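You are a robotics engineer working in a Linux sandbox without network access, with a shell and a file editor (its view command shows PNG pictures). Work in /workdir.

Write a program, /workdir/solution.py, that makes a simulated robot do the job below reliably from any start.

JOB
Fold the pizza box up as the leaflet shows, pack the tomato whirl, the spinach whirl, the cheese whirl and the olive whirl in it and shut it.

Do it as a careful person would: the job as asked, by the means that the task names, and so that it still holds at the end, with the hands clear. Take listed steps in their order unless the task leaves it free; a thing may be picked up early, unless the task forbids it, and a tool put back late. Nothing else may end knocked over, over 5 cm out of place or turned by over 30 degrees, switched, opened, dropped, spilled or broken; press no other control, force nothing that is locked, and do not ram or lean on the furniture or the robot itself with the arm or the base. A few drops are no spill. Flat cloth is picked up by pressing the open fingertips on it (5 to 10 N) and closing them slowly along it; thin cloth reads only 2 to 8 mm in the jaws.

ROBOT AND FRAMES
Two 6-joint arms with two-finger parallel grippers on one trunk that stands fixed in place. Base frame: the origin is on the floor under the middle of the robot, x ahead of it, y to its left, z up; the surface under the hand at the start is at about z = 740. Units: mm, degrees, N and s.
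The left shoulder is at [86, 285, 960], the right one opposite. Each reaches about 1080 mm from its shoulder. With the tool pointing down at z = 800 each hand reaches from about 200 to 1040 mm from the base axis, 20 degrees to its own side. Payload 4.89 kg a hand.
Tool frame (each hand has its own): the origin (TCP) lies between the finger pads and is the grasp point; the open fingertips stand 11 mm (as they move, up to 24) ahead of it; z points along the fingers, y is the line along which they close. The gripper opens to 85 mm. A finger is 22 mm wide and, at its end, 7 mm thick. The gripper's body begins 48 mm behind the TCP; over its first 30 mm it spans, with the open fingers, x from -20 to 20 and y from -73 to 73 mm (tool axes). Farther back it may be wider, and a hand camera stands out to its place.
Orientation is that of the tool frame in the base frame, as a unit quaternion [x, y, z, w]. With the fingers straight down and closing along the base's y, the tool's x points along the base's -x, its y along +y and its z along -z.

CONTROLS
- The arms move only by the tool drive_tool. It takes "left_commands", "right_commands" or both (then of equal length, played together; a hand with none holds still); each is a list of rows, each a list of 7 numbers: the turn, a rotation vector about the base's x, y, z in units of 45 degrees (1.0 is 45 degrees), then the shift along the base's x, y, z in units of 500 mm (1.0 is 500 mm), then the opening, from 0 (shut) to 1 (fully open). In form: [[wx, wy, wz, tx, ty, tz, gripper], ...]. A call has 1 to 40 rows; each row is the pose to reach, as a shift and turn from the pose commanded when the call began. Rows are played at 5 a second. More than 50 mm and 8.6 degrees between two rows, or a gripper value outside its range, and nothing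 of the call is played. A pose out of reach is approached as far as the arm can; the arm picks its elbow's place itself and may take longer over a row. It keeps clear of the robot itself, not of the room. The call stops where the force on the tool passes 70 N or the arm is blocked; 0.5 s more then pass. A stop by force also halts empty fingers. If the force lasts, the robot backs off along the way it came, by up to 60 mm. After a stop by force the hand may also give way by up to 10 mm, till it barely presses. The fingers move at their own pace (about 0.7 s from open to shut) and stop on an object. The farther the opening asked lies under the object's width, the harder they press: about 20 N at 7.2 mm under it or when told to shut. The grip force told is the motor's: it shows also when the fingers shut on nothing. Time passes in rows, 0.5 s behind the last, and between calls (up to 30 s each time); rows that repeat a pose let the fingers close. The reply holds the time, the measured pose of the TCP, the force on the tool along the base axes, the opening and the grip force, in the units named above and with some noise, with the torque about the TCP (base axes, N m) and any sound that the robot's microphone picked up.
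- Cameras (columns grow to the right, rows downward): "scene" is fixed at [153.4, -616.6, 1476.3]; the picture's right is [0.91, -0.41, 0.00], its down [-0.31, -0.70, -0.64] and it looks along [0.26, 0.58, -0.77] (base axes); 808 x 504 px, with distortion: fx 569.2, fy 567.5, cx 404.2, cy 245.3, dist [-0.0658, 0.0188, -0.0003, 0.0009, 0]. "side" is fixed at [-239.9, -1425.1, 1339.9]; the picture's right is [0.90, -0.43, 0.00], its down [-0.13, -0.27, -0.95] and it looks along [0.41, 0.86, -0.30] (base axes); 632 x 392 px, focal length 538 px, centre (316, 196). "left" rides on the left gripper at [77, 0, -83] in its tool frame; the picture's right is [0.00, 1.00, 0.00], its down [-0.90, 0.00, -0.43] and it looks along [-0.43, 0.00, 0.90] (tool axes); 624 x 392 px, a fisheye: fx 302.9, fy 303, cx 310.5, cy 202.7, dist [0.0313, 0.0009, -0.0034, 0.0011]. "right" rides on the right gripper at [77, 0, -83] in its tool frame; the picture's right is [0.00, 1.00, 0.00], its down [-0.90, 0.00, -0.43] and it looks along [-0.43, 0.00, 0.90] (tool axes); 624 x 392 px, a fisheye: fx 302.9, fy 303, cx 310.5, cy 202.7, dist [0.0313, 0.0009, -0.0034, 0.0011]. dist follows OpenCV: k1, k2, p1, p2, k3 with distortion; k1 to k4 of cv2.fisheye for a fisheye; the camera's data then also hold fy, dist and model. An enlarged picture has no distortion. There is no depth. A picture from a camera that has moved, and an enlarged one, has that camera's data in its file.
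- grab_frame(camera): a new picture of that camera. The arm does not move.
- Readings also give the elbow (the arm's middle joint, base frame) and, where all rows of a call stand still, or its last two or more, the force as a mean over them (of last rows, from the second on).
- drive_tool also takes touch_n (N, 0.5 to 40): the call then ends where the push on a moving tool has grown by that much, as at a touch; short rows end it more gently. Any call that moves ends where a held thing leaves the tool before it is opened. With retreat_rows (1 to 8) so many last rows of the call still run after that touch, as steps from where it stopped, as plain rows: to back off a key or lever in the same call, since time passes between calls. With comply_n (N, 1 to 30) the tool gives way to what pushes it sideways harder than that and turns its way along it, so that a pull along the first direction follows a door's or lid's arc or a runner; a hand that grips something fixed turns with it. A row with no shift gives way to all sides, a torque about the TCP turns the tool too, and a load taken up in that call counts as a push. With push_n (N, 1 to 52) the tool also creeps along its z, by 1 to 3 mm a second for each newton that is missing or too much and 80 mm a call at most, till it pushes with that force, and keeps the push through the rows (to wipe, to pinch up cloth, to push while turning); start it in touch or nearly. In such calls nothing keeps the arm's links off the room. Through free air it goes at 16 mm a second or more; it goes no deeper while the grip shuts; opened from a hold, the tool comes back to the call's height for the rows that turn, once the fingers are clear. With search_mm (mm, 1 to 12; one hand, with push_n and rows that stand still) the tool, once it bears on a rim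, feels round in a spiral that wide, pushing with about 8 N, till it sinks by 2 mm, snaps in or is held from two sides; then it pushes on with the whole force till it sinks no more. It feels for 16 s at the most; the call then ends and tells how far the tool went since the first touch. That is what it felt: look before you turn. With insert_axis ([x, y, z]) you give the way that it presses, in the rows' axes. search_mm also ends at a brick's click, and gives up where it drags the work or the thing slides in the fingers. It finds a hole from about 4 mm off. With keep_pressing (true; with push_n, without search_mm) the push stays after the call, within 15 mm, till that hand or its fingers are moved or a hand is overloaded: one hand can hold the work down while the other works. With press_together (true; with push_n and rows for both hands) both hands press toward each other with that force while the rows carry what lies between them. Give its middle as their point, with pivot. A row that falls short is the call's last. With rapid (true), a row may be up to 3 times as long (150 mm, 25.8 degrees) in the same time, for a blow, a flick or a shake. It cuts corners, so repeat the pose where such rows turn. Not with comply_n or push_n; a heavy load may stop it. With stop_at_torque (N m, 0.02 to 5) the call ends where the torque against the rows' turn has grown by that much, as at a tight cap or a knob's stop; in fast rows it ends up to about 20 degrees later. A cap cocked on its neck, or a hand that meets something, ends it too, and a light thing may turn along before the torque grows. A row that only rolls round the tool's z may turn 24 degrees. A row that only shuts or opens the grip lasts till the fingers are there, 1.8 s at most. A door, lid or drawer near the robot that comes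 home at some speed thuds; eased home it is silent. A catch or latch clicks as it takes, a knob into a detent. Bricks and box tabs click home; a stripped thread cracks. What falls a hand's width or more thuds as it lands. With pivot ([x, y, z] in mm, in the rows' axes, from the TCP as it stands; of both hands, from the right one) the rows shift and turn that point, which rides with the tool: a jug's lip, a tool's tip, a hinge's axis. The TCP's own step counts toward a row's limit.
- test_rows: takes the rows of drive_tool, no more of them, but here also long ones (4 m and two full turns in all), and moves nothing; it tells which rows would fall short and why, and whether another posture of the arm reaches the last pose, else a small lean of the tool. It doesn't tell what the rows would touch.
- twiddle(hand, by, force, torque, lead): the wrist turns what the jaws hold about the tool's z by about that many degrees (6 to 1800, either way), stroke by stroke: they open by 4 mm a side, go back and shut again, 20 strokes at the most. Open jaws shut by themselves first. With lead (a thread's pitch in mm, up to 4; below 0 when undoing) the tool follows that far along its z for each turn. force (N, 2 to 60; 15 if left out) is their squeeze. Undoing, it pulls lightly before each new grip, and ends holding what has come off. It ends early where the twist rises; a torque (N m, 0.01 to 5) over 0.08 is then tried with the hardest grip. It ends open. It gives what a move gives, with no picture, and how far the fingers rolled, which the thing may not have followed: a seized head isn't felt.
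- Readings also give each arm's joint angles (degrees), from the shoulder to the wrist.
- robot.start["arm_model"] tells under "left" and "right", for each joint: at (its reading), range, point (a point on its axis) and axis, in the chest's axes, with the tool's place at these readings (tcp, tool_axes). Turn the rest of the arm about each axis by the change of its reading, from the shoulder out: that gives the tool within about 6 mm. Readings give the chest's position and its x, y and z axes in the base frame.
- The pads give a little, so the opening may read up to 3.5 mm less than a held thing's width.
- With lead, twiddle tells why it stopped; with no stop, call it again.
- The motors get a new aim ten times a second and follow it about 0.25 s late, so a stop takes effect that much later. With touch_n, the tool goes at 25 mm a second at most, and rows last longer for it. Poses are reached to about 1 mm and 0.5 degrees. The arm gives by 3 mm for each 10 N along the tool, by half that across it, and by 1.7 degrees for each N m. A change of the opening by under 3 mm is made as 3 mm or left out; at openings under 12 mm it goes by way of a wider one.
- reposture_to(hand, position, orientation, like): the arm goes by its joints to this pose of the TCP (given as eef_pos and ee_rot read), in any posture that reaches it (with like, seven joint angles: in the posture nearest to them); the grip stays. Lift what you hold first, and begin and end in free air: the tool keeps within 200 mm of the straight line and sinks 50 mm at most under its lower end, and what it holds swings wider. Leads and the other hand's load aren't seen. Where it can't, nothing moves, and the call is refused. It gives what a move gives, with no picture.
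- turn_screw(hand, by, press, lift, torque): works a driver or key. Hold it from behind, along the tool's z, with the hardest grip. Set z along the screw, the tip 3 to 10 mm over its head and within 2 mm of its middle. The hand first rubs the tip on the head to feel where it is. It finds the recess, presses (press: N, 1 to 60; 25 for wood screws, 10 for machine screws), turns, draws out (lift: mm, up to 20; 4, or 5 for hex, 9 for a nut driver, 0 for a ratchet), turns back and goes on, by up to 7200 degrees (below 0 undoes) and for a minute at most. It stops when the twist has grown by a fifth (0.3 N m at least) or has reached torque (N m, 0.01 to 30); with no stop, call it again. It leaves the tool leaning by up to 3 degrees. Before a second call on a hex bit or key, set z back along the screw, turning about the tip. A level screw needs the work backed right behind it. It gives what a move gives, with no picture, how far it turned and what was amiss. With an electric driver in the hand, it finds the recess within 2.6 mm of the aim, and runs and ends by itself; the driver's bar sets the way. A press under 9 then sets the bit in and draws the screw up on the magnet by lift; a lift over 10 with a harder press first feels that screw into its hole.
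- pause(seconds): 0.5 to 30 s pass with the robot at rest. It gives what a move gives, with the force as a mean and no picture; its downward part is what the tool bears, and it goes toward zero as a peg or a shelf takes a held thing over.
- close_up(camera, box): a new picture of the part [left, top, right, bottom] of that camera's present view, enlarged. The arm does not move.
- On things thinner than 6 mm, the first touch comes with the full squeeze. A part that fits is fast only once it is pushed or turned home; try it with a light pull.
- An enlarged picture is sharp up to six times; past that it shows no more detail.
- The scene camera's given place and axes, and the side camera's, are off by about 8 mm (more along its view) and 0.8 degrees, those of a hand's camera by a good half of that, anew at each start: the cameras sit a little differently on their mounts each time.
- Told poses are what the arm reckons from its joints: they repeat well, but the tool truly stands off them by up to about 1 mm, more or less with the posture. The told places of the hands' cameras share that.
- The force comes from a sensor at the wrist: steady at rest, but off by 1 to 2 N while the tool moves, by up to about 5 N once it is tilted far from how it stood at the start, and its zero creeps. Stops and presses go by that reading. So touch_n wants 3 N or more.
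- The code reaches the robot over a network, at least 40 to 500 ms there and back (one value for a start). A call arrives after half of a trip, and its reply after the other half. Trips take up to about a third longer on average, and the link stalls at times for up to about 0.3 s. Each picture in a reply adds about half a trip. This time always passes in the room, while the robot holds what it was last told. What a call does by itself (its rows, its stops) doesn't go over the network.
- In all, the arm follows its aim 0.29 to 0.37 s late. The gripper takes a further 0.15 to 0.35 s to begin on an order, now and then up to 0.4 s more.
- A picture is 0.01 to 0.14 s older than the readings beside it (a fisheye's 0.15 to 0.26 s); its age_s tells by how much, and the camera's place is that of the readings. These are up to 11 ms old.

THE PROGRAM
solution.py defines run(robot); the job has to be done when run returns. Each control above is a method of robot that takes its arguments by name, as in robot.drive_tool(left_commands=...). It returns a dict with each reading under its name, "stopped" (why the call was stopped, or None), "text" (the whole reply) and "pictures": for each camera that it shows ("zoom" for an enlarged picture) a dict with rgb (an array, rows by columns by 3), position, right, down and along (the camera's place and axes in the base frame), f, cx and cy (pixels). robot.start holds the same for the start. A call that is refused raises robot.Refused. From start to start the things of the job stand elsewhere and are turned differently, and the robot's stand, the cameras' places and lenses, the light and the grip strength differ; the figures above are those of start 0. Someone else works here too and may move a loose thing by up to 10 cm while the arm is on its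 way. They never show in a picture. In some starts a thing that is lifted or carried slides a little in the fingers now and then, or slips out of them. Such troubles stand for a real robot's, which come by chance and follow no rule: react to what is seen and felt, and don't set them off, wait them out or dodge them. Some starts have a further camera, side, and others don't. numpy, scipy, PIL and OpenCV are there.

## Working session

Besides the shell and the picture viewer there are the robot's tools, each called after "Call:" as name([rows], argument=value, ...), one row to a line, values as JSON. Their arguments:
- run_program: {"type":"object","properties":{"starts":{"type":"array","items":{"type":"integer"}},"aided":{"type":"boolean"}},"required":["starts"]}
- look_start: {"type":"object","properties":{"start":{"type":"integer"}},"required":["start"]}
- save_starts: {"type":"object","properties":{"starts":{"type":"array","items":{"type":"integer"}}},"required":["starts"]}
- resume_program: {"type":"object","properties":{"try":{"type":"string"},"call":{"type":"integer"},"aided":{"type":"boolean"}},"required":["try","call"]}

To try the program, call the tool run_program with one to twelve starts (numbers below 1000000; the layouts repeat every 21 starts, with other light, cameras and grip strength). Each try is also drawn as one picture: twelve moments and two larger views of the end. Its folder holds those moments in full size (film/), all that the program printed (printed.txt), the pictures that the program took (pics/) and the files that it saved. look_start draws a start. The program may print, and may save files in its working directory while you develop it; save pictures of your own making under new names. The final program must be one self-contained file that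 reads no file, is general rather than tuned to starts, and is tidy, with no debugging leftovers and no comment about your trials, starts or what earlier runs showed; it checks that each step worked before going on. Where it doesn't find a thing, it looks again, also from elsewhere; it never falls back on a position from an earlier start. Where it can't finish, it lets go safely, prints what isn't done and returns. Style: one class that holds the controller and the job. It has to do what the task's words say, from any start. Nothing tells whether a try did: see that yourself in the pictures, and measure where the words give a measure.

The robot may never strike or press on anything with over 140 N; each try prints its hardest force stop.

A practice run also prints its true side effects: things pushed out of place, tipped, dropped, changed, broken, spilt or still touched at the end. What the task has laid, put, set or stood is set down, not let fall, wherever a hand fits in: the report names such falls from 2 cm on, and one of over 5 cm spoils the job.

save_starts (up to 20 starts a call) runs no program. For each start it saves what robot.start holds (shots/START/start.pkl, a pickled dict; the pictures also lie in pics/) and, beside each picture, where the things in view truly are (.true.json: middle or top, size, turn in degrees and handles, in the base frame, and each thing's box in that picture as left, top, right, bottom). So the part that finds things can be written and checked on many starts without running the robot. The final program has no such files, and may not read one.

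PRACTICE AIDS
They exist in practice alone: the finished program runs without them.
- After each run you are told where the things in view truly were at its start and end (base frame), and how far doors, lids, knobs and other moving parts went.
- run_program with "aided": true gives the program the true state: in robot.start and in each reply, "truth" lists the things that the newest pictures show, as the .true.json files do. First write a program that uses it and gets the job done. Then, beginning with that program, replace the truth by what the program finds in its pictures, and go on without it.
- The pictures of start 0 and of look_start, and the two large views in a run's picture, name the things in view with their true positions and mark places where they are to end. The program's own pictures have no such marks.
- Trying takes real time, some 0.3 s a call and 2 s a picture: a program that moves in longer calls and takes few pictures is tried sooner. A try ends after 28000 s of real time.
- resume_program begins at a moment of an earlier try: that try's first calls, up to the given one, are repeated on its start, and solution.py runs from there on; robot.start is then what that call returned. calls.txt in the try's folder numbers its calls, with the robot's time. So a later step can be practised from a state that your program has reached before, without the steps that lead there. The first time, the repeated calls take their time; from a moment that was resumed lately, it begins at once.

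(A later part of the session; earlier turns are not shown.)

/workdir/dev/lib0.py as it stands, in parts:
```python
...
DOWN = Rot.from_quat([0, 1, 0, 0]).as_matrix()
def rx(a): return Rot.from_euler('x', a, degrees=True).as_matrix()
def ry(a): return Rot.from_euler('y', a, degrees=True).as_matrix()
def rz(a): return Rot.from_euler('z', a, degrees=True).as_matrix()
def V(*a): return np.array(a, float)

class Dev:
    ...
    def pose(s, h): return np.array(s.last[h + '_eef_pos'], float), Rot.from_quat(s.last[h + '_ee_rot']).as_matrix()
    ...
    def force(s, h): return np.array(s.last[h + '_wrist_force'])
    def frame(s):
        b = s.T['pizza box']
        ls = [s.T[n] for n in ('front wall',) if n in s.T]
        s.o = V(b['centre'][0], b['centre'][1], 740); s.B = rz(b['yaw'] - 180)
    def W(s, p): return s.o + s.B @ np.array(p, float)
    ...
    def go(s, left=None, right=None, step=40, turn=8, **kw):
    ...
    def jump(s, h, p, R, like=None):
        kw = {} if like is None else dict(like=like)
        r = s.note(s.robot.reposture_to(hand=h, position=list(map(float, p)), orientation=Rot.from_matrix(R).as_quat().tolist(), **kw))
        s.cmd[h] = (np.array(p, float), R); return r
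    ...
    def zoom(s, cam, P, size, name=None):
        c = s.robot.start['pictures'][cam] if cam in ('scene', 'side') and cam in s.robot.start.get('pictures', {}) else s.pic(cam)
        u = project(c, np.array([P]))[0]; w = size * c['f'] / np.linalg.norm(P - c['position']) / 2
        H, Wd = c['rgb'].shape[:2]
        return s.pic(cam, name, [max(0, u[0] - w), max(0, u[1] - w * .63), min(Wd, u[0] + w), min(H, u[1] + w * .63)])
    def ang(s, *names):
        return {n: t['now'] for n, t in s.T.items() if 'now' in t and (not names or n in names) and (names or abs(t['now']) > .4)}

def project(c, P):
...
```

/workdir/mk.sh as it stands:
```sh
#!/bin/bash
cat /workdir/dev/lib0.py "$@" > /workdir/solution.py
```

View /workdir/m.png

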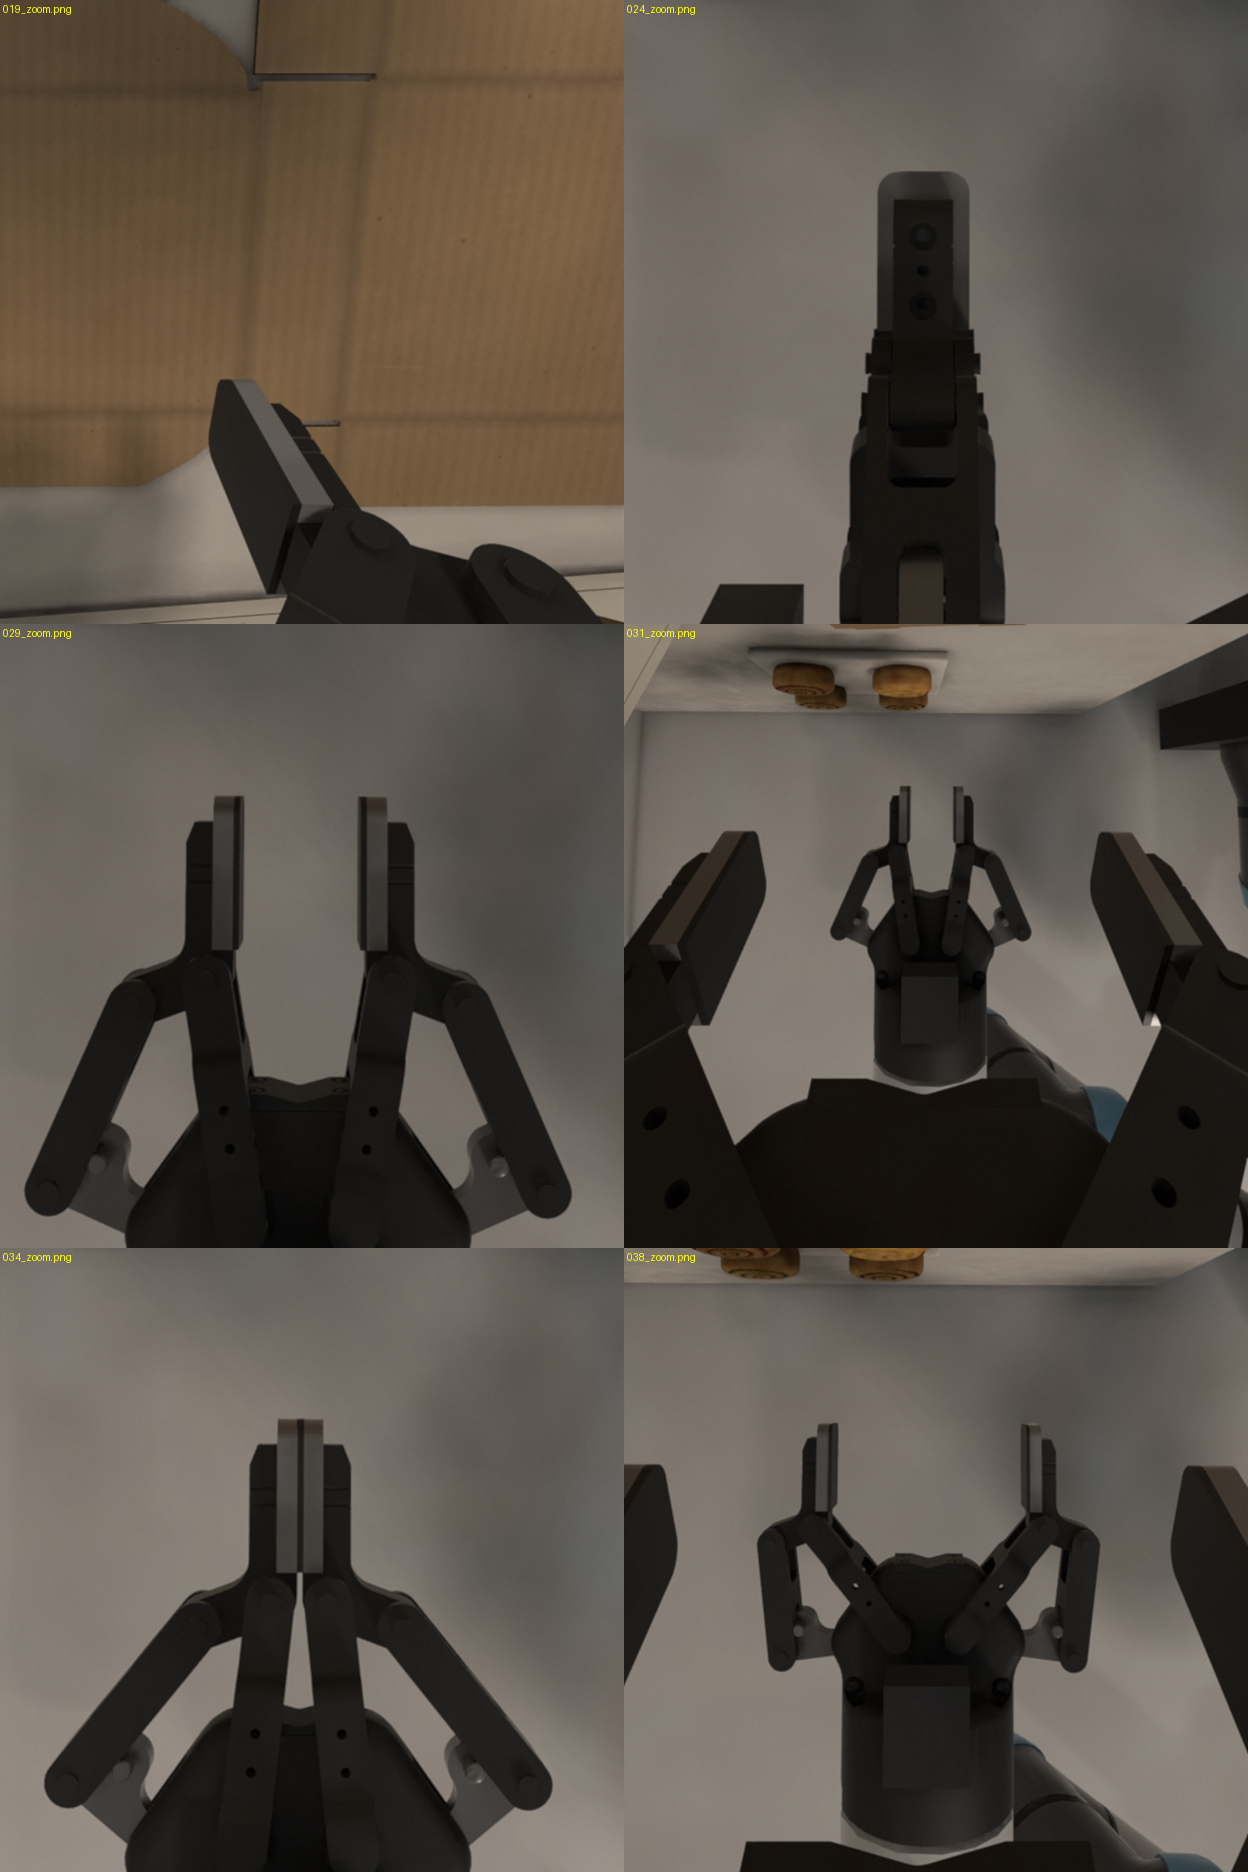

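```bash
cd /workdir; cat > dev/off.py <<'EOF'
exec(open('/workdir/dev/lib0.py').read())
import json,glob,os
def load(f):
    c=json.load(open(f[:-4]+'.json')); c['rgb']=np.array(Image.open(f).convert('RGB'))
    for k in ('position','right','down','along'): c[k]=np.array(c[k])
    return c
def rect(c,o,B,xr,yr,z,res):
    xs=np.arange(xr[0],xr[1],res); ys=np.arange(yr[0],yr[1],res)
    # picture: columns = -y , rows = -x
    Y,X=np.meshgrid(ys[::-1],xs[::-1])
    P=o+np.stack([X,Y,np.full_like(X,z)],-1)@B.T
    u=project(c,P).astype(np.float32)
    im=cv2.remap(c['rgb'],u[...,0],u[...,1],cv2.INTER_LINEAR)
    ok=(u[...,0]>0)&(u[...,1]>0)&(u[...,0]<c['rgb'].shape[1]-1)&(u[...,1]<c['rgb'].shape[0]-1)
    return im,ok
def grid(im,xr,yr,res,st=20):
    im=im.copy()
    for x in np.arange(np.ceil(xr[0]/st)*st,xr[1],st):
        r=int(round((xr[1]-res-x)/res)); 
        im[r,::4]=(0,0,255); cv2.putText(im,'%d'%x,(0,r),0,.4,(255,255,0),1)
    for y in np.arange(np.ceil(yr[0]/st)*st,yr[1],st):
        r=int(round((yr[1]-res-y)/res)); 
        im[::4,r]=(0,0,255); cv2.putText(im,'%d'%y,(r,12),0,.4,(255,255,0),1)
    return im
EOF
cat > dev/t1.py <<'EOF'
exec(open('/workdir/dev/off.py').read())
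o=V(536,-57,740);B=rz(6.3)
for nm,ids,yr in (('a',(3,4,5,6),(-20,220)),('b',(10,11,12,13),(-200,40)),('c',(16,17,18,19),(-370,-130))):
    xr=(-150,150);res=.25
    acc=None
    for i in ids:
        im,ok=rect(load(f'runs/005_start1/pics/{i:03d}_zoom.png'),o,B,xr,yr,2.5,res)
        if acc is None: acc=im*ok[...,None]; have=ok
        else: acc[ok&~have]=im[ok&~have]; have|=ok
    Image.fromarray(grid(np.clip(acc*1.4,0,255).astype(np.uint8),xr,yr,res)).save(f'r_{nm}.png')
EOF
python3 dev/t1.py
```

```text
(no output)
```

View /workdir/r_a.png

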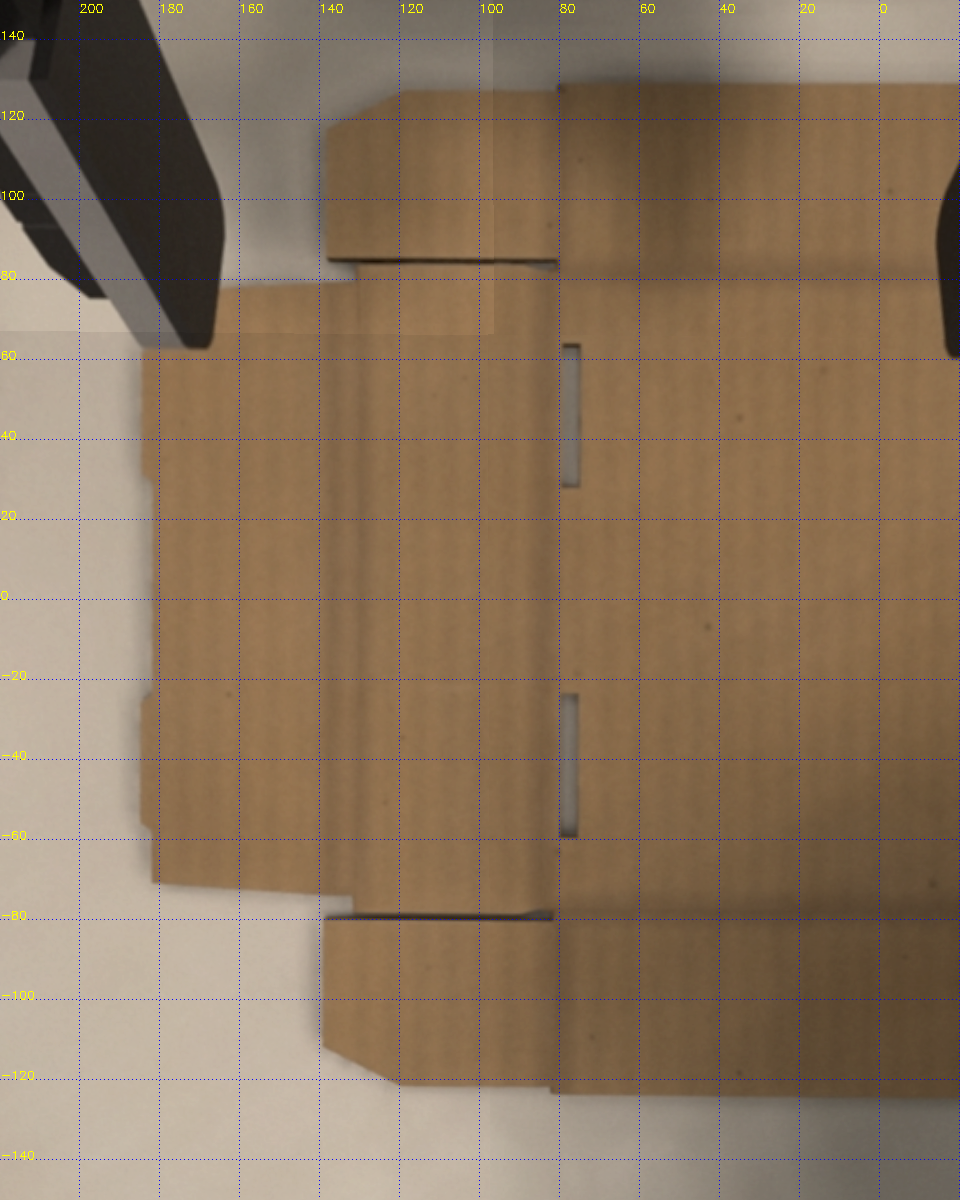

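View /workdir/r_b.png

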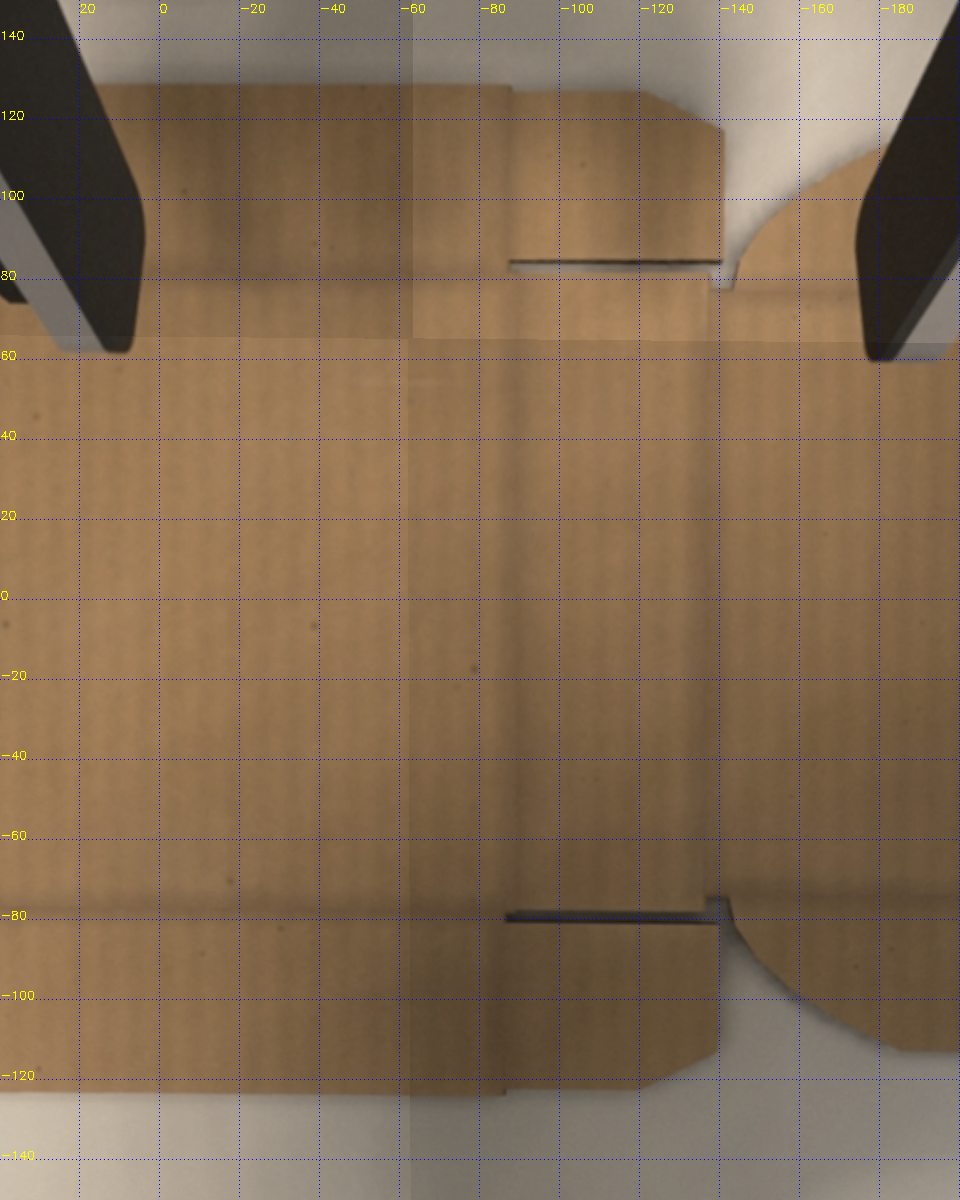

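View /workdir/r_c.png

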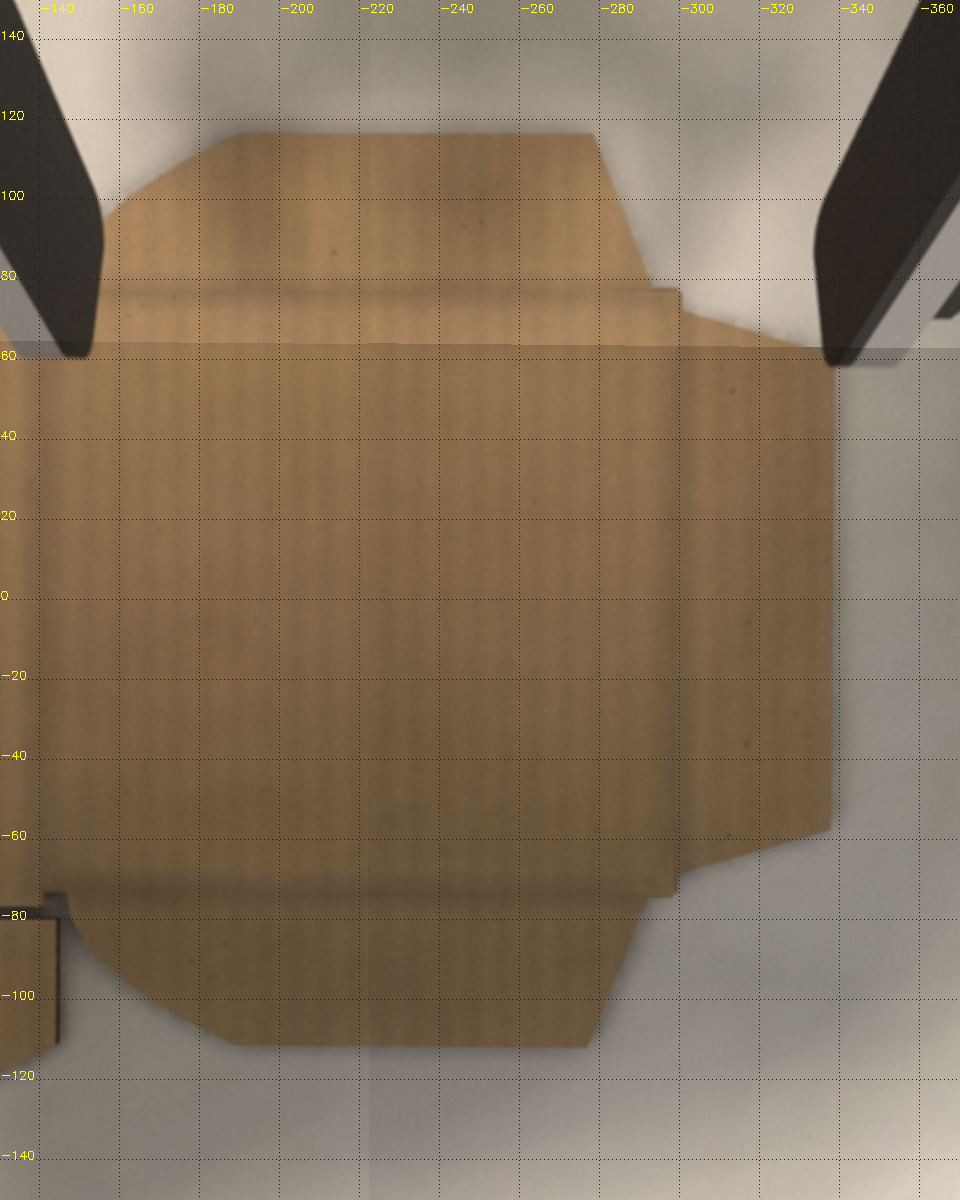

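```bash
cd /workdir; cat > dev/t2.py <<'EOF'
exec(open('/workdir/dev/off.py').read())
acc={}
for s in range(21):
    T={}
    for f in glob.glob(f'shots/{s}/pics/*.true.json'):
        for t in json.load(open(f))['things']: T[t['name']]=t
    b=T['pizza box']; o=V(*b['centre'])
    a,c=V(*T['pizza box inner wall']['centre']) if 'pizza box inner wall' in T else None,None
    B=rz(b['yaw']-180)
    for n,t in T.items():
        if 'pivot' in t:
            for k in ('pivot','centre'): acc.setdefault((n,k),[]).append(B.T@(V(*t[k])-o))
for k,v in sorted(acc.items()): print(k,len(v),np.mean(v,0),np.std(v,0))
EOF
python3 dev/t2.py
cat > dev/e2.py <<'EOF'
def run(robot):
    d=Dev(robot); d.frame(); W=d.W; B=d.B
    RL=B@rx(-15)@rz(-90)@DOWN   # camera to +Y
    RR=B@rz(90)@DOWN   # camera to -Y, closing along X
    d.go(left=[(W((40,40,150)),RL,0),(W((40,40,40)),RL,0)],right=[(W((-150,-20,150)),RR,0),(W((-150,-20,40)),RR,0)])
    r=d.go(left=[(W((40,40,10)),RL,0)],step=3,touch_n=4); print(r['text'])
    print(d.L(d.pose('left')[0]),d.force('left'))
    p=d.pose('left')[0]; r=d.go(left=[(p-V(0,0,4),RL)]*3); print(d.L(d.pose('left')[0]),d.force('left'))
    r=d.go(right=[(W((-150,-20,10)),RR,0)],step=3,touch_n=4)
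    z=d.L(d.pose('right')[0])[2]; print(d.L(d.pose('right')[0]),d.force('right'))
    for dz in (-1,0,.5,1,1.5):
        d.go(right=[(W((-150,-20,z+dz)),RR)]*3); print(dz,d.L(d.pose('right')[0]),d.force('right'))
    z+=1
    for x in np.arange(-141,-132,1.):
        d.go(right=[(W((x,-20,z)),RR)]*3); f=B.T@d.force('right'); print(x,d.L(d.pose('right')[0]),f,B.T@d.force('left'),d.ang(),d.T['pizza box']['centre'])
        if f[0]<-6: break
    for a in (2,4,6,10,15,20,30):
        L=-81.3-(x+6)
        d.go(right=[(W((-81.3-L*np.cos(np.radians(a))-6,-20,z+L*np.sin(np.radians(a)))),RR)]*3,step=2); f=B.T@d.force('right'); print(a,d.L(d.pose('right')[0]),f,B.T@d.force('left'),d.ang(),d.T['pizza box']['centre'])
    d.zoom('scene',W((-100,0,20)),300)
    print(d.ang())
EOF
./mk.sh dev/e2.py
```

```text
('pizza box back wall', 'centre') 21 [   0.1 -110.8    0. ] [0.7 0.5 0. ]
('pizza box back wall', 'pivot') 21 [  0.  -86.6   0. ] [0.7 0.5 0. ]
('pizza box front wall', 'centre') 17 [ -0.  110.7   0. ] [0.5 0.5 0. ]
('pizza box front wall', 'pivot') 17 [ 0.  86.5  0. ] [0.6 0.3 0. ]
('pizza box inner wall', 'centre') 8 [ -0.  164.9   0. ] [1.2 0.3 0. ]
('pizza box inner wall', 'pivot') 8 [ -0.1 141.4   0. ] [1.1 0.3 0. ]
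('pizza box left back ear', 'centre') 12 [ 105.7 -110.3    0. ] [0.7 0.7 0. ]
('pizza box left back ear', 'pivot') 12 [106.4 -83.2   0. ] [0.6 0.8 0. ]
('pizza box left front ear', 'centre') 5 [105.6 112.    0. ] [0.8 0.9 0. ]
('pizza box left front ear', 'pivot') 5 [106.3  82.6   0. ] [0.8 0.7 0. ]
('pizza box left lid wing', 'centre') 5 [  96.1 -219.3    0. ] [1.2 1.  0. ]
('pizza box left lid wing', 'pivot') 5 [  77.7 -216.3    0. ] [1.3 0.8 0. ]
('pizza box left side', 'centre') 11 [105.7  -0.1   0. ] [0.4 0.6 0. ]
('pizza box left side', 'pivot') 11 [81.6 -0.1  0. ] [0.5 0.7 0. ]
('pizza box lid', 'centre') 14 [   0.  -216.2    0. ] [1.2 0.4 0. ]
('pizza box lid', 'pivot') 14 [   0.1 -134.4    0. ] [0.9 0.3 0. ]
('pizza box lid flap', 'centre') 8 [   0.  -317.2    0. ] [1.9 0.4 0. ]
('pizza box lid flap', 'pivot') 8 [  -0.1 -297.7    0. ] [1.8 0.4 0. ]
('pizza box right back ear', 'centre') 20 [-105.3 -110.3    0. ] [0.8 0.5 0. ]
('pizza box right back ear', 'pivot') 20 [-106.1  -83.3    0. ] [0.6 0.6 0. ]
('pizza box right front ear', 'centre') 18 [-105.7  112.3    0. ] [0.6 0.5 0. ]
('pizza box right front ear', 'pivot') 18 [-106.3   83.     0. ] [0.4 0.6 0. ]
('pizza box right lid wing', 'centre') 16 [ -95.4 -219.3    0. ] [1.2 0.6 0. ]
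('pizza box right lid wing', 'pivot') 16 [ -76.8 -216.2    0. ] [1.1 0.6 0. ]
('pizza box right side', 'centre') 21 [-105.7    0.1    0. ] [0.5 0.6 0. ]
('pizza box right side', 'pivot') 21 [-81.6  -0.1   0. ] [0.4 0.5 0. ]
('pizza box wall top', 'centre') 12 [ -0.1 138.    0. ] [0.8 0.3 0. ]
('pizza box wall top', 'pivot') 12 [  0.  134.5   0. ] [0.8 0.4 0. ]
```

Call:
run_program(starts=[1], aided=true)

```text
start 1: the program ran to its end; ended at 43 s after 26 calls; force stops 0; side effects: pizza box is still touched; picture: runs/006_start1/film.png
truly, at the start (base frame, mm): pizza box middle [536.0, -57.0, 741.0], turned -174.0 degrees; tomato whirl middle [639.0, 231.0, 761.0], turned -93.0 degrees; pizza box inside top [536.0, -59.0, 743.0], turned -174.0 degrees; spinach whirl middle [643.0, 317.0, 761.0], turned -23.0 degrees; cheese whirl middle [549.0, 236.0, 761.0], turned 47.0 degrees; olive whirl middle [553.0, 322.0, 761.0], turned 117.0 degrees; pizza box back wall middle [548.0, -167.0, 741.0], turned to -0.0 degrees (shut 90.0, open 0.0); pizza box left side middle [641.0, -46.0, 741.0], turned to 0.0 degrees (shut 90.0, open 0.0); pizza box left back ear middle [653.0, -155.0, 741.0], turned to 0.0 degrees (shut 90.0, open 0.0); pizza box right side middle [431.0, -69.0, 741.0], turned to 0.0 degrees (shut 90.0, open 0.0); pizza box front wall middle [524.0, 53.0, 741.0], turned to -0.0 degrees (shut 90.0, open 0.0); pizza box right back ear middle [444.0, -178.0, 741.0], turned to 0.0 degrees (shut 90.0, open 0.0); pizza box wall top middle [521.0, 80.0, 741.0], turned to -0.0 degrees (shut 90.0, open 0.0); pizza box left front ear middle [629.0, 66.0, 741.0], turned to -0.0 degrees (shut 90.0, open 0.0); box leaflet middle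 [815.0, -86.0, 873.0], turned -79.0 degrees; pizza box right front ear middle [419.0, 43.0, 741.0], turned to -0.0 degrees (shut 90.0, open 0.0)
truly, at the end (base frame, mm): pizza box middle [537.0, -57.0, 742.0], turned -174.0 degrees; tomato whirl middle [639.0, 231.0, 761.0], turned -93.0 degrees; pizza box inside top [537.0, -59.0, 743.0], turned -174.0 degrees; spinach whirl middle [643.0, 317.0, 761.0], turned -23.0 degrees; cheese whirl middle [549.0, 236.0, 761.0], turned 47.0 degrees; olive whirl middle [553.0, 322.0, 761.0], turned 117.0 degrees; pizza box right side middle [432.0, -69.0, 741.0], turned to -0.0 degrees (shut 90.0, open 0.0); pizza box left side middle [642.0, -46.0, 742.0], turned to 0.0 degrees (shut 90.0, open 0.0); pizza box front wall middle [524.0, 53.0, 742.0], turned to 0.0 degrees (shut 90.0, open 0.0); pizza box left front ear middle [629.0, 66.0, 742.0], turned to 0.0 degrees (shut 90.0, open 0.0); pizza box right back ear middle [444.0, -178.0, 742.0], turned to 0.0 degrees (shut 90.0, open 0.0); pizza box wall top middle [521.0, 80.0, 742.0], turned to -0.0 degrees (shut 90.0, open 0.0); pizza box inner wall middle [519.0, 107.0, 742.0], turned to -0.0 degrees (shut 90.0, open 0.0); pizza box right front ear middle [419.0, 43.0, 742.0], turned to 0.0 degrees (shut 90.0, open 0.0); pizza box back wall middle [549.0, -167.0, 742.0], turned to 0.0 degrees (shut 90.0, open 0.0); pizza box left back ear middle [654.0, -155.0, 742.0], turned to 0.0 degrees (shut 90.0, open 0.0)
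truly, parts that move: pizza box back wall turns from 90 (shut) to 0 (open) degrees: -0 at the start, -0 to -0 on the way, 0 at the end; pizza box left side turns from 90 (shut) to 0 (open) degrees: 0 at the start, 0 to 0 on the way, 0 at the end; pizza box left back ear turns from 90 (shut) to 0 (open) degrees: 0 at the start, 0 to 0 on the way, 0 at the end; pizza box right side turns from 90 (shut) to 0 (open) degrees: 0 at the start, 0 to 0 on the way, -0 at the end; pizza box front wall turns from 90 (shut) to 0 (open) degrees: -0 at the start, -0 to -0 on the way, 0 at the end; pizza box right back ear turns from 90 (shut) to 0 (open) degrees: 0 at the start, 0 to 0 on the way, 0 at the end; pizza box wall top turns from 90 (shut) to 0 (open) degrees: -0 at the start, -0 to -0 on the way, -0 at the end; pizza box left front ear turns from 90 (shut) to 0 (open) degrees: -0 at the start, -0 to -0 on the way, 0 at the end
pos: [388.9, -92.2, 779.8]
right_ee_rot: [0.743, -0.67, -0.001, -0.001]
right_wrist_force: [-0.5, -0.3, 0.0]
right_ft_torque: [0.01, -0.09, 0.03]
right_opening: 0.0
right_grip_force: 15.9
right_joint angles: [28.1, 20.0, 0.0, 129.5, 149.5, 89.9, -67.9]
right_elbow: [185.0, -346.0, 1358.9]
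left joints allow a turn about the tool's z of: [110.0, -230.0]
chest position: [-0.1, 0.1, 960.0]
chest axes: [[1.0, 0.0, 0.0], [0.0, 1.0, 0.0], [0.0, 0.0, 1.0]]
stopped in row 6 (left hand): the force on the tool changed by as much as was asked; the commanded pose now lies on the row's line, as far along as the tool got
[40.  40.  28.7] [ 0.1 -0.6  1.1]
[40.1 39.9 28.4] [-0.8 -0.3  8.7]
STOPPED stopped in row 8 (right hand): the force on the tool changed by as much as was asked; the commanded pose now lies on the row's line, as far along as the tool got
[-150.3  -19.8   23.9] [0.  0.5 0.7]
-1 [-149.8  -20.    23.9] [-0.8 -0.1  3.3]
0 [-149.8  -20.1   23.9] [-0.4  0.5  0.6]
0.5 [-149.8  -20.    23.9] [-0.2  0.4  0.6]
1 [-149.8  -19.9   25.1] [-0.4  0.3  0.2]
1.5 [-149.8  -19.9   25. ] [-0.2  0.2  0.4]
-141.0 [-140.8  -20.    24.7] [-1.1  0.2 -0.3] [-0.5 -0.9  1.3] {} [536.0, -57.0, 741.0]
-140.0 [-139.7  -19.9   25. ] [-0.7  0.4  0.2] [-0.1 -0.7  1. ] {} [536.0, -57.0, 741.0]
-139.0 [-138.9  -20.6   25. ] [-0.8  0.3 -0.1] [ 0.1 -0.7  1.1] {} [536.0, -57.0, 741.0]
-138.0 [-137.6  -20.2   24.9] [-0.9 -0.  -0.5] [-0.2 -0.8  1.3] {} [536.0, -57.0, 741.0]
-137.0 [-136.4  -20.    24.9] [-0.6  0.4 -0.4] [-0.1 -0.5  1.1] {} [536.0, -57.0, 741.0]
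-136.0 [-136.4  -20.    24.9] [-1.   0.2 -0.5] [ 0.  -0.7  1.4] {} [536.0, -57.0, 741.0]
-135.0 [-135.1  -20.    25.1] [-1.1  0.5 -0.5] [-0.4 -0.9  1. ] {} [536.0, -57.0, 741.0]
-134.0 [-134.3  -20.2   25.5] [-1.8  1.   1.1] [ 0.4 -1.1  1.1] {} [536.0, -57.0, 741.0]
-133.0 [-133.4  -20.3   25.6] [-3.7 -0.3  3.7] [ 0.2 -0.5  1.3] {} [537.0, -57.0, 741.0]
2 [-132.8  -20.2   26.8] [-0.3  0.3  0.6] [ 0.  -0.6  1.1] {} [537.0, -57.0, 742.0]
4 [-133.   -20.3   27.8] [-0.4  0.1 -0.2] [ 0.  -0.5  1.3] {} [537.0, -57.0, 742.0]
6 [-133.1  -20.3   30. ] [-0.3  0.1 -0.6] [-0.2 -0.6  1. ] {} [537.0, -57.0, 742.0]
10 [-132.4  -20.8   32.8] [-0.6  0.7 -0.9] [-0.1 -0.7  1.2] {} [537.0, -57.0, 742.0]
15 [-131.6  -20.3   36.6] [-0.5  0.2 -0.7] [-0.1 -0.6  1.1] {} [537.0, -57.0, 742.0]
20 [-130.5  -20.6   40.6] [-0.6 -0.  -0.6] [ 0.2 -0.1  1.5] {} [537.0, -57.0, 742.0]
30 [-126.7  -20.    47.5] [-0.1  0.2 -0.4] [ 0.  -0.6  1.4] {} [537.0, -57.0, 742.0]
{}
```

```bash
cd /workdir; cat >> dev/lib0.py <<'EOF'

def tip_ahead(g):
    """How far the finger ends stand ahead of the TCP at this opening."""
    return 23.9 - 13 * (np.clip(g, 0, 85) / 85) ** 2.6
def tcp_for(point, R, local): return np.array(point, float) - R @ np.array(local, float)
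EOF
cat > dev/e3.py <<'EOF'
def run(robot):
    d=Dev(robot); d.frame(); W=d.W; B=d.B
    RL=B@rx(-15)@rz(-90)@DOWN   # camera to +Y
    RR=B@rz(90)@DOWN   # camera to -Y, closing along X
    d.go(left=[(W((40,40,150)),RL,0),(W((40,40,34)),RL,0)],right=[(W((-160,-20,150)),RR,0),(W((-160,-20,50)),RR,0)])
    r=d.go(left=[(W((40,40,34)),RL,0)]*8,push_n=20,keep_pressing=True); print(r['text'].split('\n')[-1])
    print(d.L(d.pose('left')[0]),d.force('left'))
    for name,R,g in (('vert',RR,0),('lean15',B@ry(-15)@rz(90)@DOWN,0),('lean-15',B@ry(15)@rz(90)@DOWN,0),('lean45',B@ry(-45)@rz(90)@DOWN,0),('side',B@DOWN@rz(0),0)):
        print('=====',name)
        c=V(0,0,23.9)
        # foremost and lowest corner of the finger ends
        cs=np.array([R@V(a,b,23.9) for a in (-11,11) for b in (-5.5,5.5)]); cs=cs@B
        low=cs[:,2].min(); fr=cs[:,0].max()
        x0=-129.8-fr
        if name=='side': R=B@rz(180)@DOWN; 
        if name=='side': d.go(right=[(W((x0-10,-20,60)),RR,g),(W((x0-10,-20,60)),B@DOWN,g)]); R=B@DOWN
        d.go(right=[(W((x0-10,-20,60)),R,g),(W((x0-10,-20,-low+5)),R,g)])
        d.go(right=[(W((x0-10,-20,-low-5)),R,g)],step=2,touch_n=3)
        z=d.L(d.pose('right')[0])[2]; print('table',z+low,d.force('right'),d.force('left'))
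        z=d.L(d.pose('right')[0])[2]-.3
        d.go(right=[(W((x0-10,-20,z)),R,g)]*2)
        for x in np.arange(x0-1,x0+8,1.):
            d.go(right=[(W((x,-20,z)),R)]*3); f=B.T@d.force('right'); print('%.1f'%(x-x0),d.L(d.pose('right')[0])-V(x0,0,-low),f,B.T@d.force('left'),d.ang(),d.T['pizza box']['centre'])
            if f[0]<-9: break
        for a in (2,4,6,10,15,20):
            L=48
            d.go(right=[(W((x+L*(1-np.cos(np.radians(a))),-20,z+L*np.sin(np.radians(a)))),R)]*3,step=2); f=B.T@d.force('right'); print(' a',a,d.L(d.pose('right')[0])-V(x0,0,-low),f,B.T@d.force('left'),d.ang(),d.T['pizza box']['centre'])
        d.zoom('scene',W((-120,-20,10)),150)
        d.go(right=[(W((x0-20,-20,z+20)),R,g),(W((x0-20,-20,60)),R,g)]); print(d.ang())
        if d.ang().get('right side',0)>3: break
    print(time.time())
EOF
./mk.sh dev/e3.py
```

```text
(no output)
```

Call:
run_program(starts=[1], aided=true)

```text
start 1: the program ran to its end; ended at 156 s after 100 calls; force stops 0; side effects: pizza box is still touched; picture: runs/007_start1/film.png
truly, at the start (base frame, mm): pizza box middle [536.0, -57.0, 741.0], turned -174.0 degrees; tomato whirl middle [639.0, 231.0, 761.0], turned -93.0 degrees; pizza box inside top [536.0, -59.0, 743.0], turned -174.0 degrees; spinach whirl middle [643.0, 317.0, 761.0], turned -23.0 degrees; cheese whirl middle [549.0, 236.0, 761.0], turned 47.0 degrees; olive whirl middle [553.0, 322.0, 761.0], turned 117.0 degrees; pizza box back wall middle [548.0, -167.0, 741.0], turned to -0.0 degrees (shut 90.0, open 0.0); pizza box left side middle [641.0, -46.0, 741.0], turned to 0.0 degrees (shut 90.0, open 0.0); pizza box left back ear middle [653.0, -155.0, 741.0], turned to 0.0 degrees (shut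 90.0, open 0.0); pizza box right side middle [431.0, -69.0, 741.0], turned to 0.0 degrees (shut 90.0, open 0.0); pizza box front wall middle [524.0, 53.0, 741.0], turned to -0.0 degrees (shut 90.0, open 0.0); pizza box right back ear middle [444.0, -178.0, 741.0], turned to 0.0 degrees (shut 90.0, open 0.0); pizza box wall top middle [521.0, 80.0, 741.0], turned to -0.0 degrees (shut 90.0, open 0.0); pizza box left front ear middle [629.0, 66.0, 741.0], turned to -0.0 degrees (shut 90.0, open 0.0); box leaflet middle [815.0, -86.0, 873.0], turned -79.0 degrees; pizza box right front ear middle [419.0, 43.0, 741.0], turned to -0.0 degrees (shut 90.0, open 0.0)
truly, at the end (base frame, mm): pizza box middle [541.0, -60.0, 741.0], turned -173.0 degrees; tomato whirl middle [639.0, 231.0, 761.0], turned -93.0 degrees; pizza box inside top [541.0, -62.0, 743.0], turned -173.0 degrees; spinach whirl middle [643.0, 317.0, 761.0], turned -23.0 degrees; cheese whirl middle [549.0, 236.0, 761.0], turned 47.0 degrees; olive whirl middle [553.0, 322.0, 761.0], turned 117.0 degrees; pizza box left side middle [646.0, -47.0, 742.0], turned to 0.1 degrees (shut 90.0, open 0.0); pizza box right side middle [436.0, -73.0, 741.0], turned to -0.0 degrees (shut 90.0, open 0.0); pizza box front wall middle [527.0, 50.0, 742.0], turned to 0.0 degrees (shut 90.0, open 0.0); pizza box left front ear middle [631.0, 64.0, 742.0], turned to 0.0 degrees (shut 90.0, open 0.0); pizza box wall top middle [523.0, 77.0, 742.0], turned to -0.0 degrees (shut 90.0, open 0.0); pizza box right back ear middle [450.0, -183.0, 742.0], turned to 0.0 degrees (shut 90.0, open 0.0); pizza box inner wall middle [520.0, 104.0, 742.0], turned to -0.0 degrees (shut 90.0, open 0.0); pizza box right front ear middle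 [422.0, 38.0, 742.0], turned to 0.0 degrees (shut 90.0, open 0.0); pizza box back wall middle [555.0, -170.0, 741.0], turned to 0.0 degrees (shut 90.0, open 0.0); pizza box left back ear middle [659.0, -156.0, 742.0], turned to 0.0 degrees (shut 90.0, open 0.0)
truly, parts that move: pizza box back wall turns from 90 (shut) to 0 (open) degrees: -0 at the start, -0 to -0 on the way, 0 at the end; pizza box left side turns from 90 (shut) to 0 (open) degrees: 0 at the start, 0 to 0.1 on the way, 0.1 at the end; pizza box left back ear turns from 90 (shut) to 0 (open) degrees: 0 at the start, 0 to 0 on the way, 0 at the end; pizza box right side turns from 90 (shut) to 0 (open) degrees: 0 at the start, 0 to 7.9 on the way, -0 at the end; pizza box front wall turns from 90 (shut) to 0 (open) degrees: -0 at the start, -0 to -0 on the way, 0 at the end; pizza box right back ear turns from 90 (shut) to 0 (open) degrees: 0 at the start, 0 to 0.1 on the way, 0 at the end; pizza box wall top turns from 90 (shut) to 0 (open) degrees: -0 at the start, -0 to -0 on the way, -0 at the end; pizza box left front ear turns from 90 (shut) to 0 (open) degrees: -0 at the start, -0 to -0 on the way, 0 at the end
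0]
3.0 [  2.5 -20.1  -0.6] [-0.2  0.  -0.3] [ 1.5  1.7 20.5] {} [540.0, -60.0, 741.0]
4.0 [  3.4 -20.2  -0.8] [-0.6 -0.2  2.7] [ 1.6  1.4 20.1] {} [540.0, -60.0, 741.0]
5.0 [  5.5 -20.2  -0.5] [ 0.4 -0.6 -0.7] [ 1.3  1.4 20.3] {} [540.0, -60.0, 741.0]
6.0 [  5.9 -20.   -0.5] [ 2.  -0.7  1.4] [ 1.5  1.6 20.6] {} [540.0, -60.0, 741.0]
7.0 [  7.3 -19.9  -0.3] [ 0.8 -0.4 -0.5] [ 1.3  1.8 20.5] {} [540.0, -60.0, 741.0]
 a 2 [  7.  -19.8   0.7] [ 0.6 -0.2 -0.8] [ 1.1  1.4 20.7] {} [540.0, -60.0, 741.0]
 a 4 [  7.2 -20.2   2.7] [ 0.8 -0.5 -0.5] [ 1.1  1.3 20.6] {} [540.0, -60.0, 741.0]
 a 6 [  6.8 -20.    3.7] [ 0.2  0.2 -0.5] [ 1.6  1.2 20.2] {} [540.0, -60.0, 741.0]
 a 10 [  8.  -19.8   7.6] [ 0.4 -0.3 -0.4] [ 0.9  1.3 20.5] {} [540.0, -60.0, 741.0]
 a 15 [  8.1 -20.1  11.5] [ 0.9  0.5 -0.3] [ 1.3  1.5 20.3] {} [540.0, -60.0, 741.0]
 a 20 [  9.8 -20.6  15.6] [ 0.6  0.5 -1.1] [ 1.1  1.4 20.3] {} [540.0, -60.0, 741.0]
{}
===== side
STOPPED stopped in row 5 (right hand): the force on the tool changed by as much as was asked; the commanded pose now lies on the row's line, as far along as the tool got
table -0.1000000000000405 [-0.1  0.7  0.4] [ 1.2  1.5 20.4]
-1.0 [ -0.7 -20.5  -0. ] [ 0.3 -0.2  2.3] [ 1.2  1.  20.3] {} [540.0, -60.0, 741.0]
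0.0 [ -0.6 -20.4  -0. ] [-2.7 -0.4  3.7] [ 1.3  0.9 20.2] {} [540.0, -60.0, 741.0]
1.0 [ -0.6 -20.4  -0. ] [-2.8 -0.4  3.8] [ 1.3  0.9 20.2] {} [540.0, -60.0, 741.0]
2.0 [  1.9 -20.2   0.2] [-0.4 -0.3 -0.3] [ 1.2  1.  20.3] {} [540.0, -60.0, 741.0]
3.0 [  2.9 -20.1  -0. ] [-1.5 -0.3  2.4] [ 1.4  1.1 20. ] {} [540.0, -60.0, 741.0]
4.0 [  4.2 -20.2  -0. ] [-1.4 -0.1 -0.8] [ 1.   0.9 20.4] {} [540.0, -60.0, 741.0]
5.0 [  4.2 -20.2  -0. ] [-2.7  1.4  1.9] [ 1.3  1.2 20.1] {} [540.0, -60.0, 741.0]
6.0 [  4.4 -20.3  -0. ] [-6.4  0.9  3.2] [ 1.2  0.5 20.2] {} [540.0, -60.0, 741.0]
7.0 [  4.6 -20.4  -0. ] [-10.4   0.2   3.6] [ 1.6  0.8 19.7] {} [540.0, -60.0, 741.0]
 a 2 [  4.7 -20.4   0.4] [-7.2 -0.7 -0.9] [ 1.5  0.8 20.1] {} [540.0, -60.0, 741.0]
 a 4 [  4.7 -20.1   1.6] [-6.8 -0.6 -0.9] [ 1.6  0.9 20.3] {'right side': 1.8} [540.0, -60.0, 741.0]
 a 6 [  4.8 -20.3   3.9] [-7.5 -0.9 -2.1] [ 2.1  1.  19.9] {'right side': 4.5} [540.0, -60.0, 741.0]
 a 10 [  5.5 -21.2   6.8] [-6.8 -0.5 -2.7] [ 2.4  0.4 19.9] {'right side': 7.9} [541.0, -60.0, 741.0]
 a 15 [  8.9 -20.1  11.6] [-0.1  0.6 -0.3] [ 2.5  0.1 20.2] {} [541.0, -60.0, 741.0]
 a 20 [ 10.4 -20.1  15.6] [-0.8  0.1 -0.6] [ 2.6  0.3 20.2] {} [541.0, -60.0, 741.0]
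{}
1798270394.9913142
```

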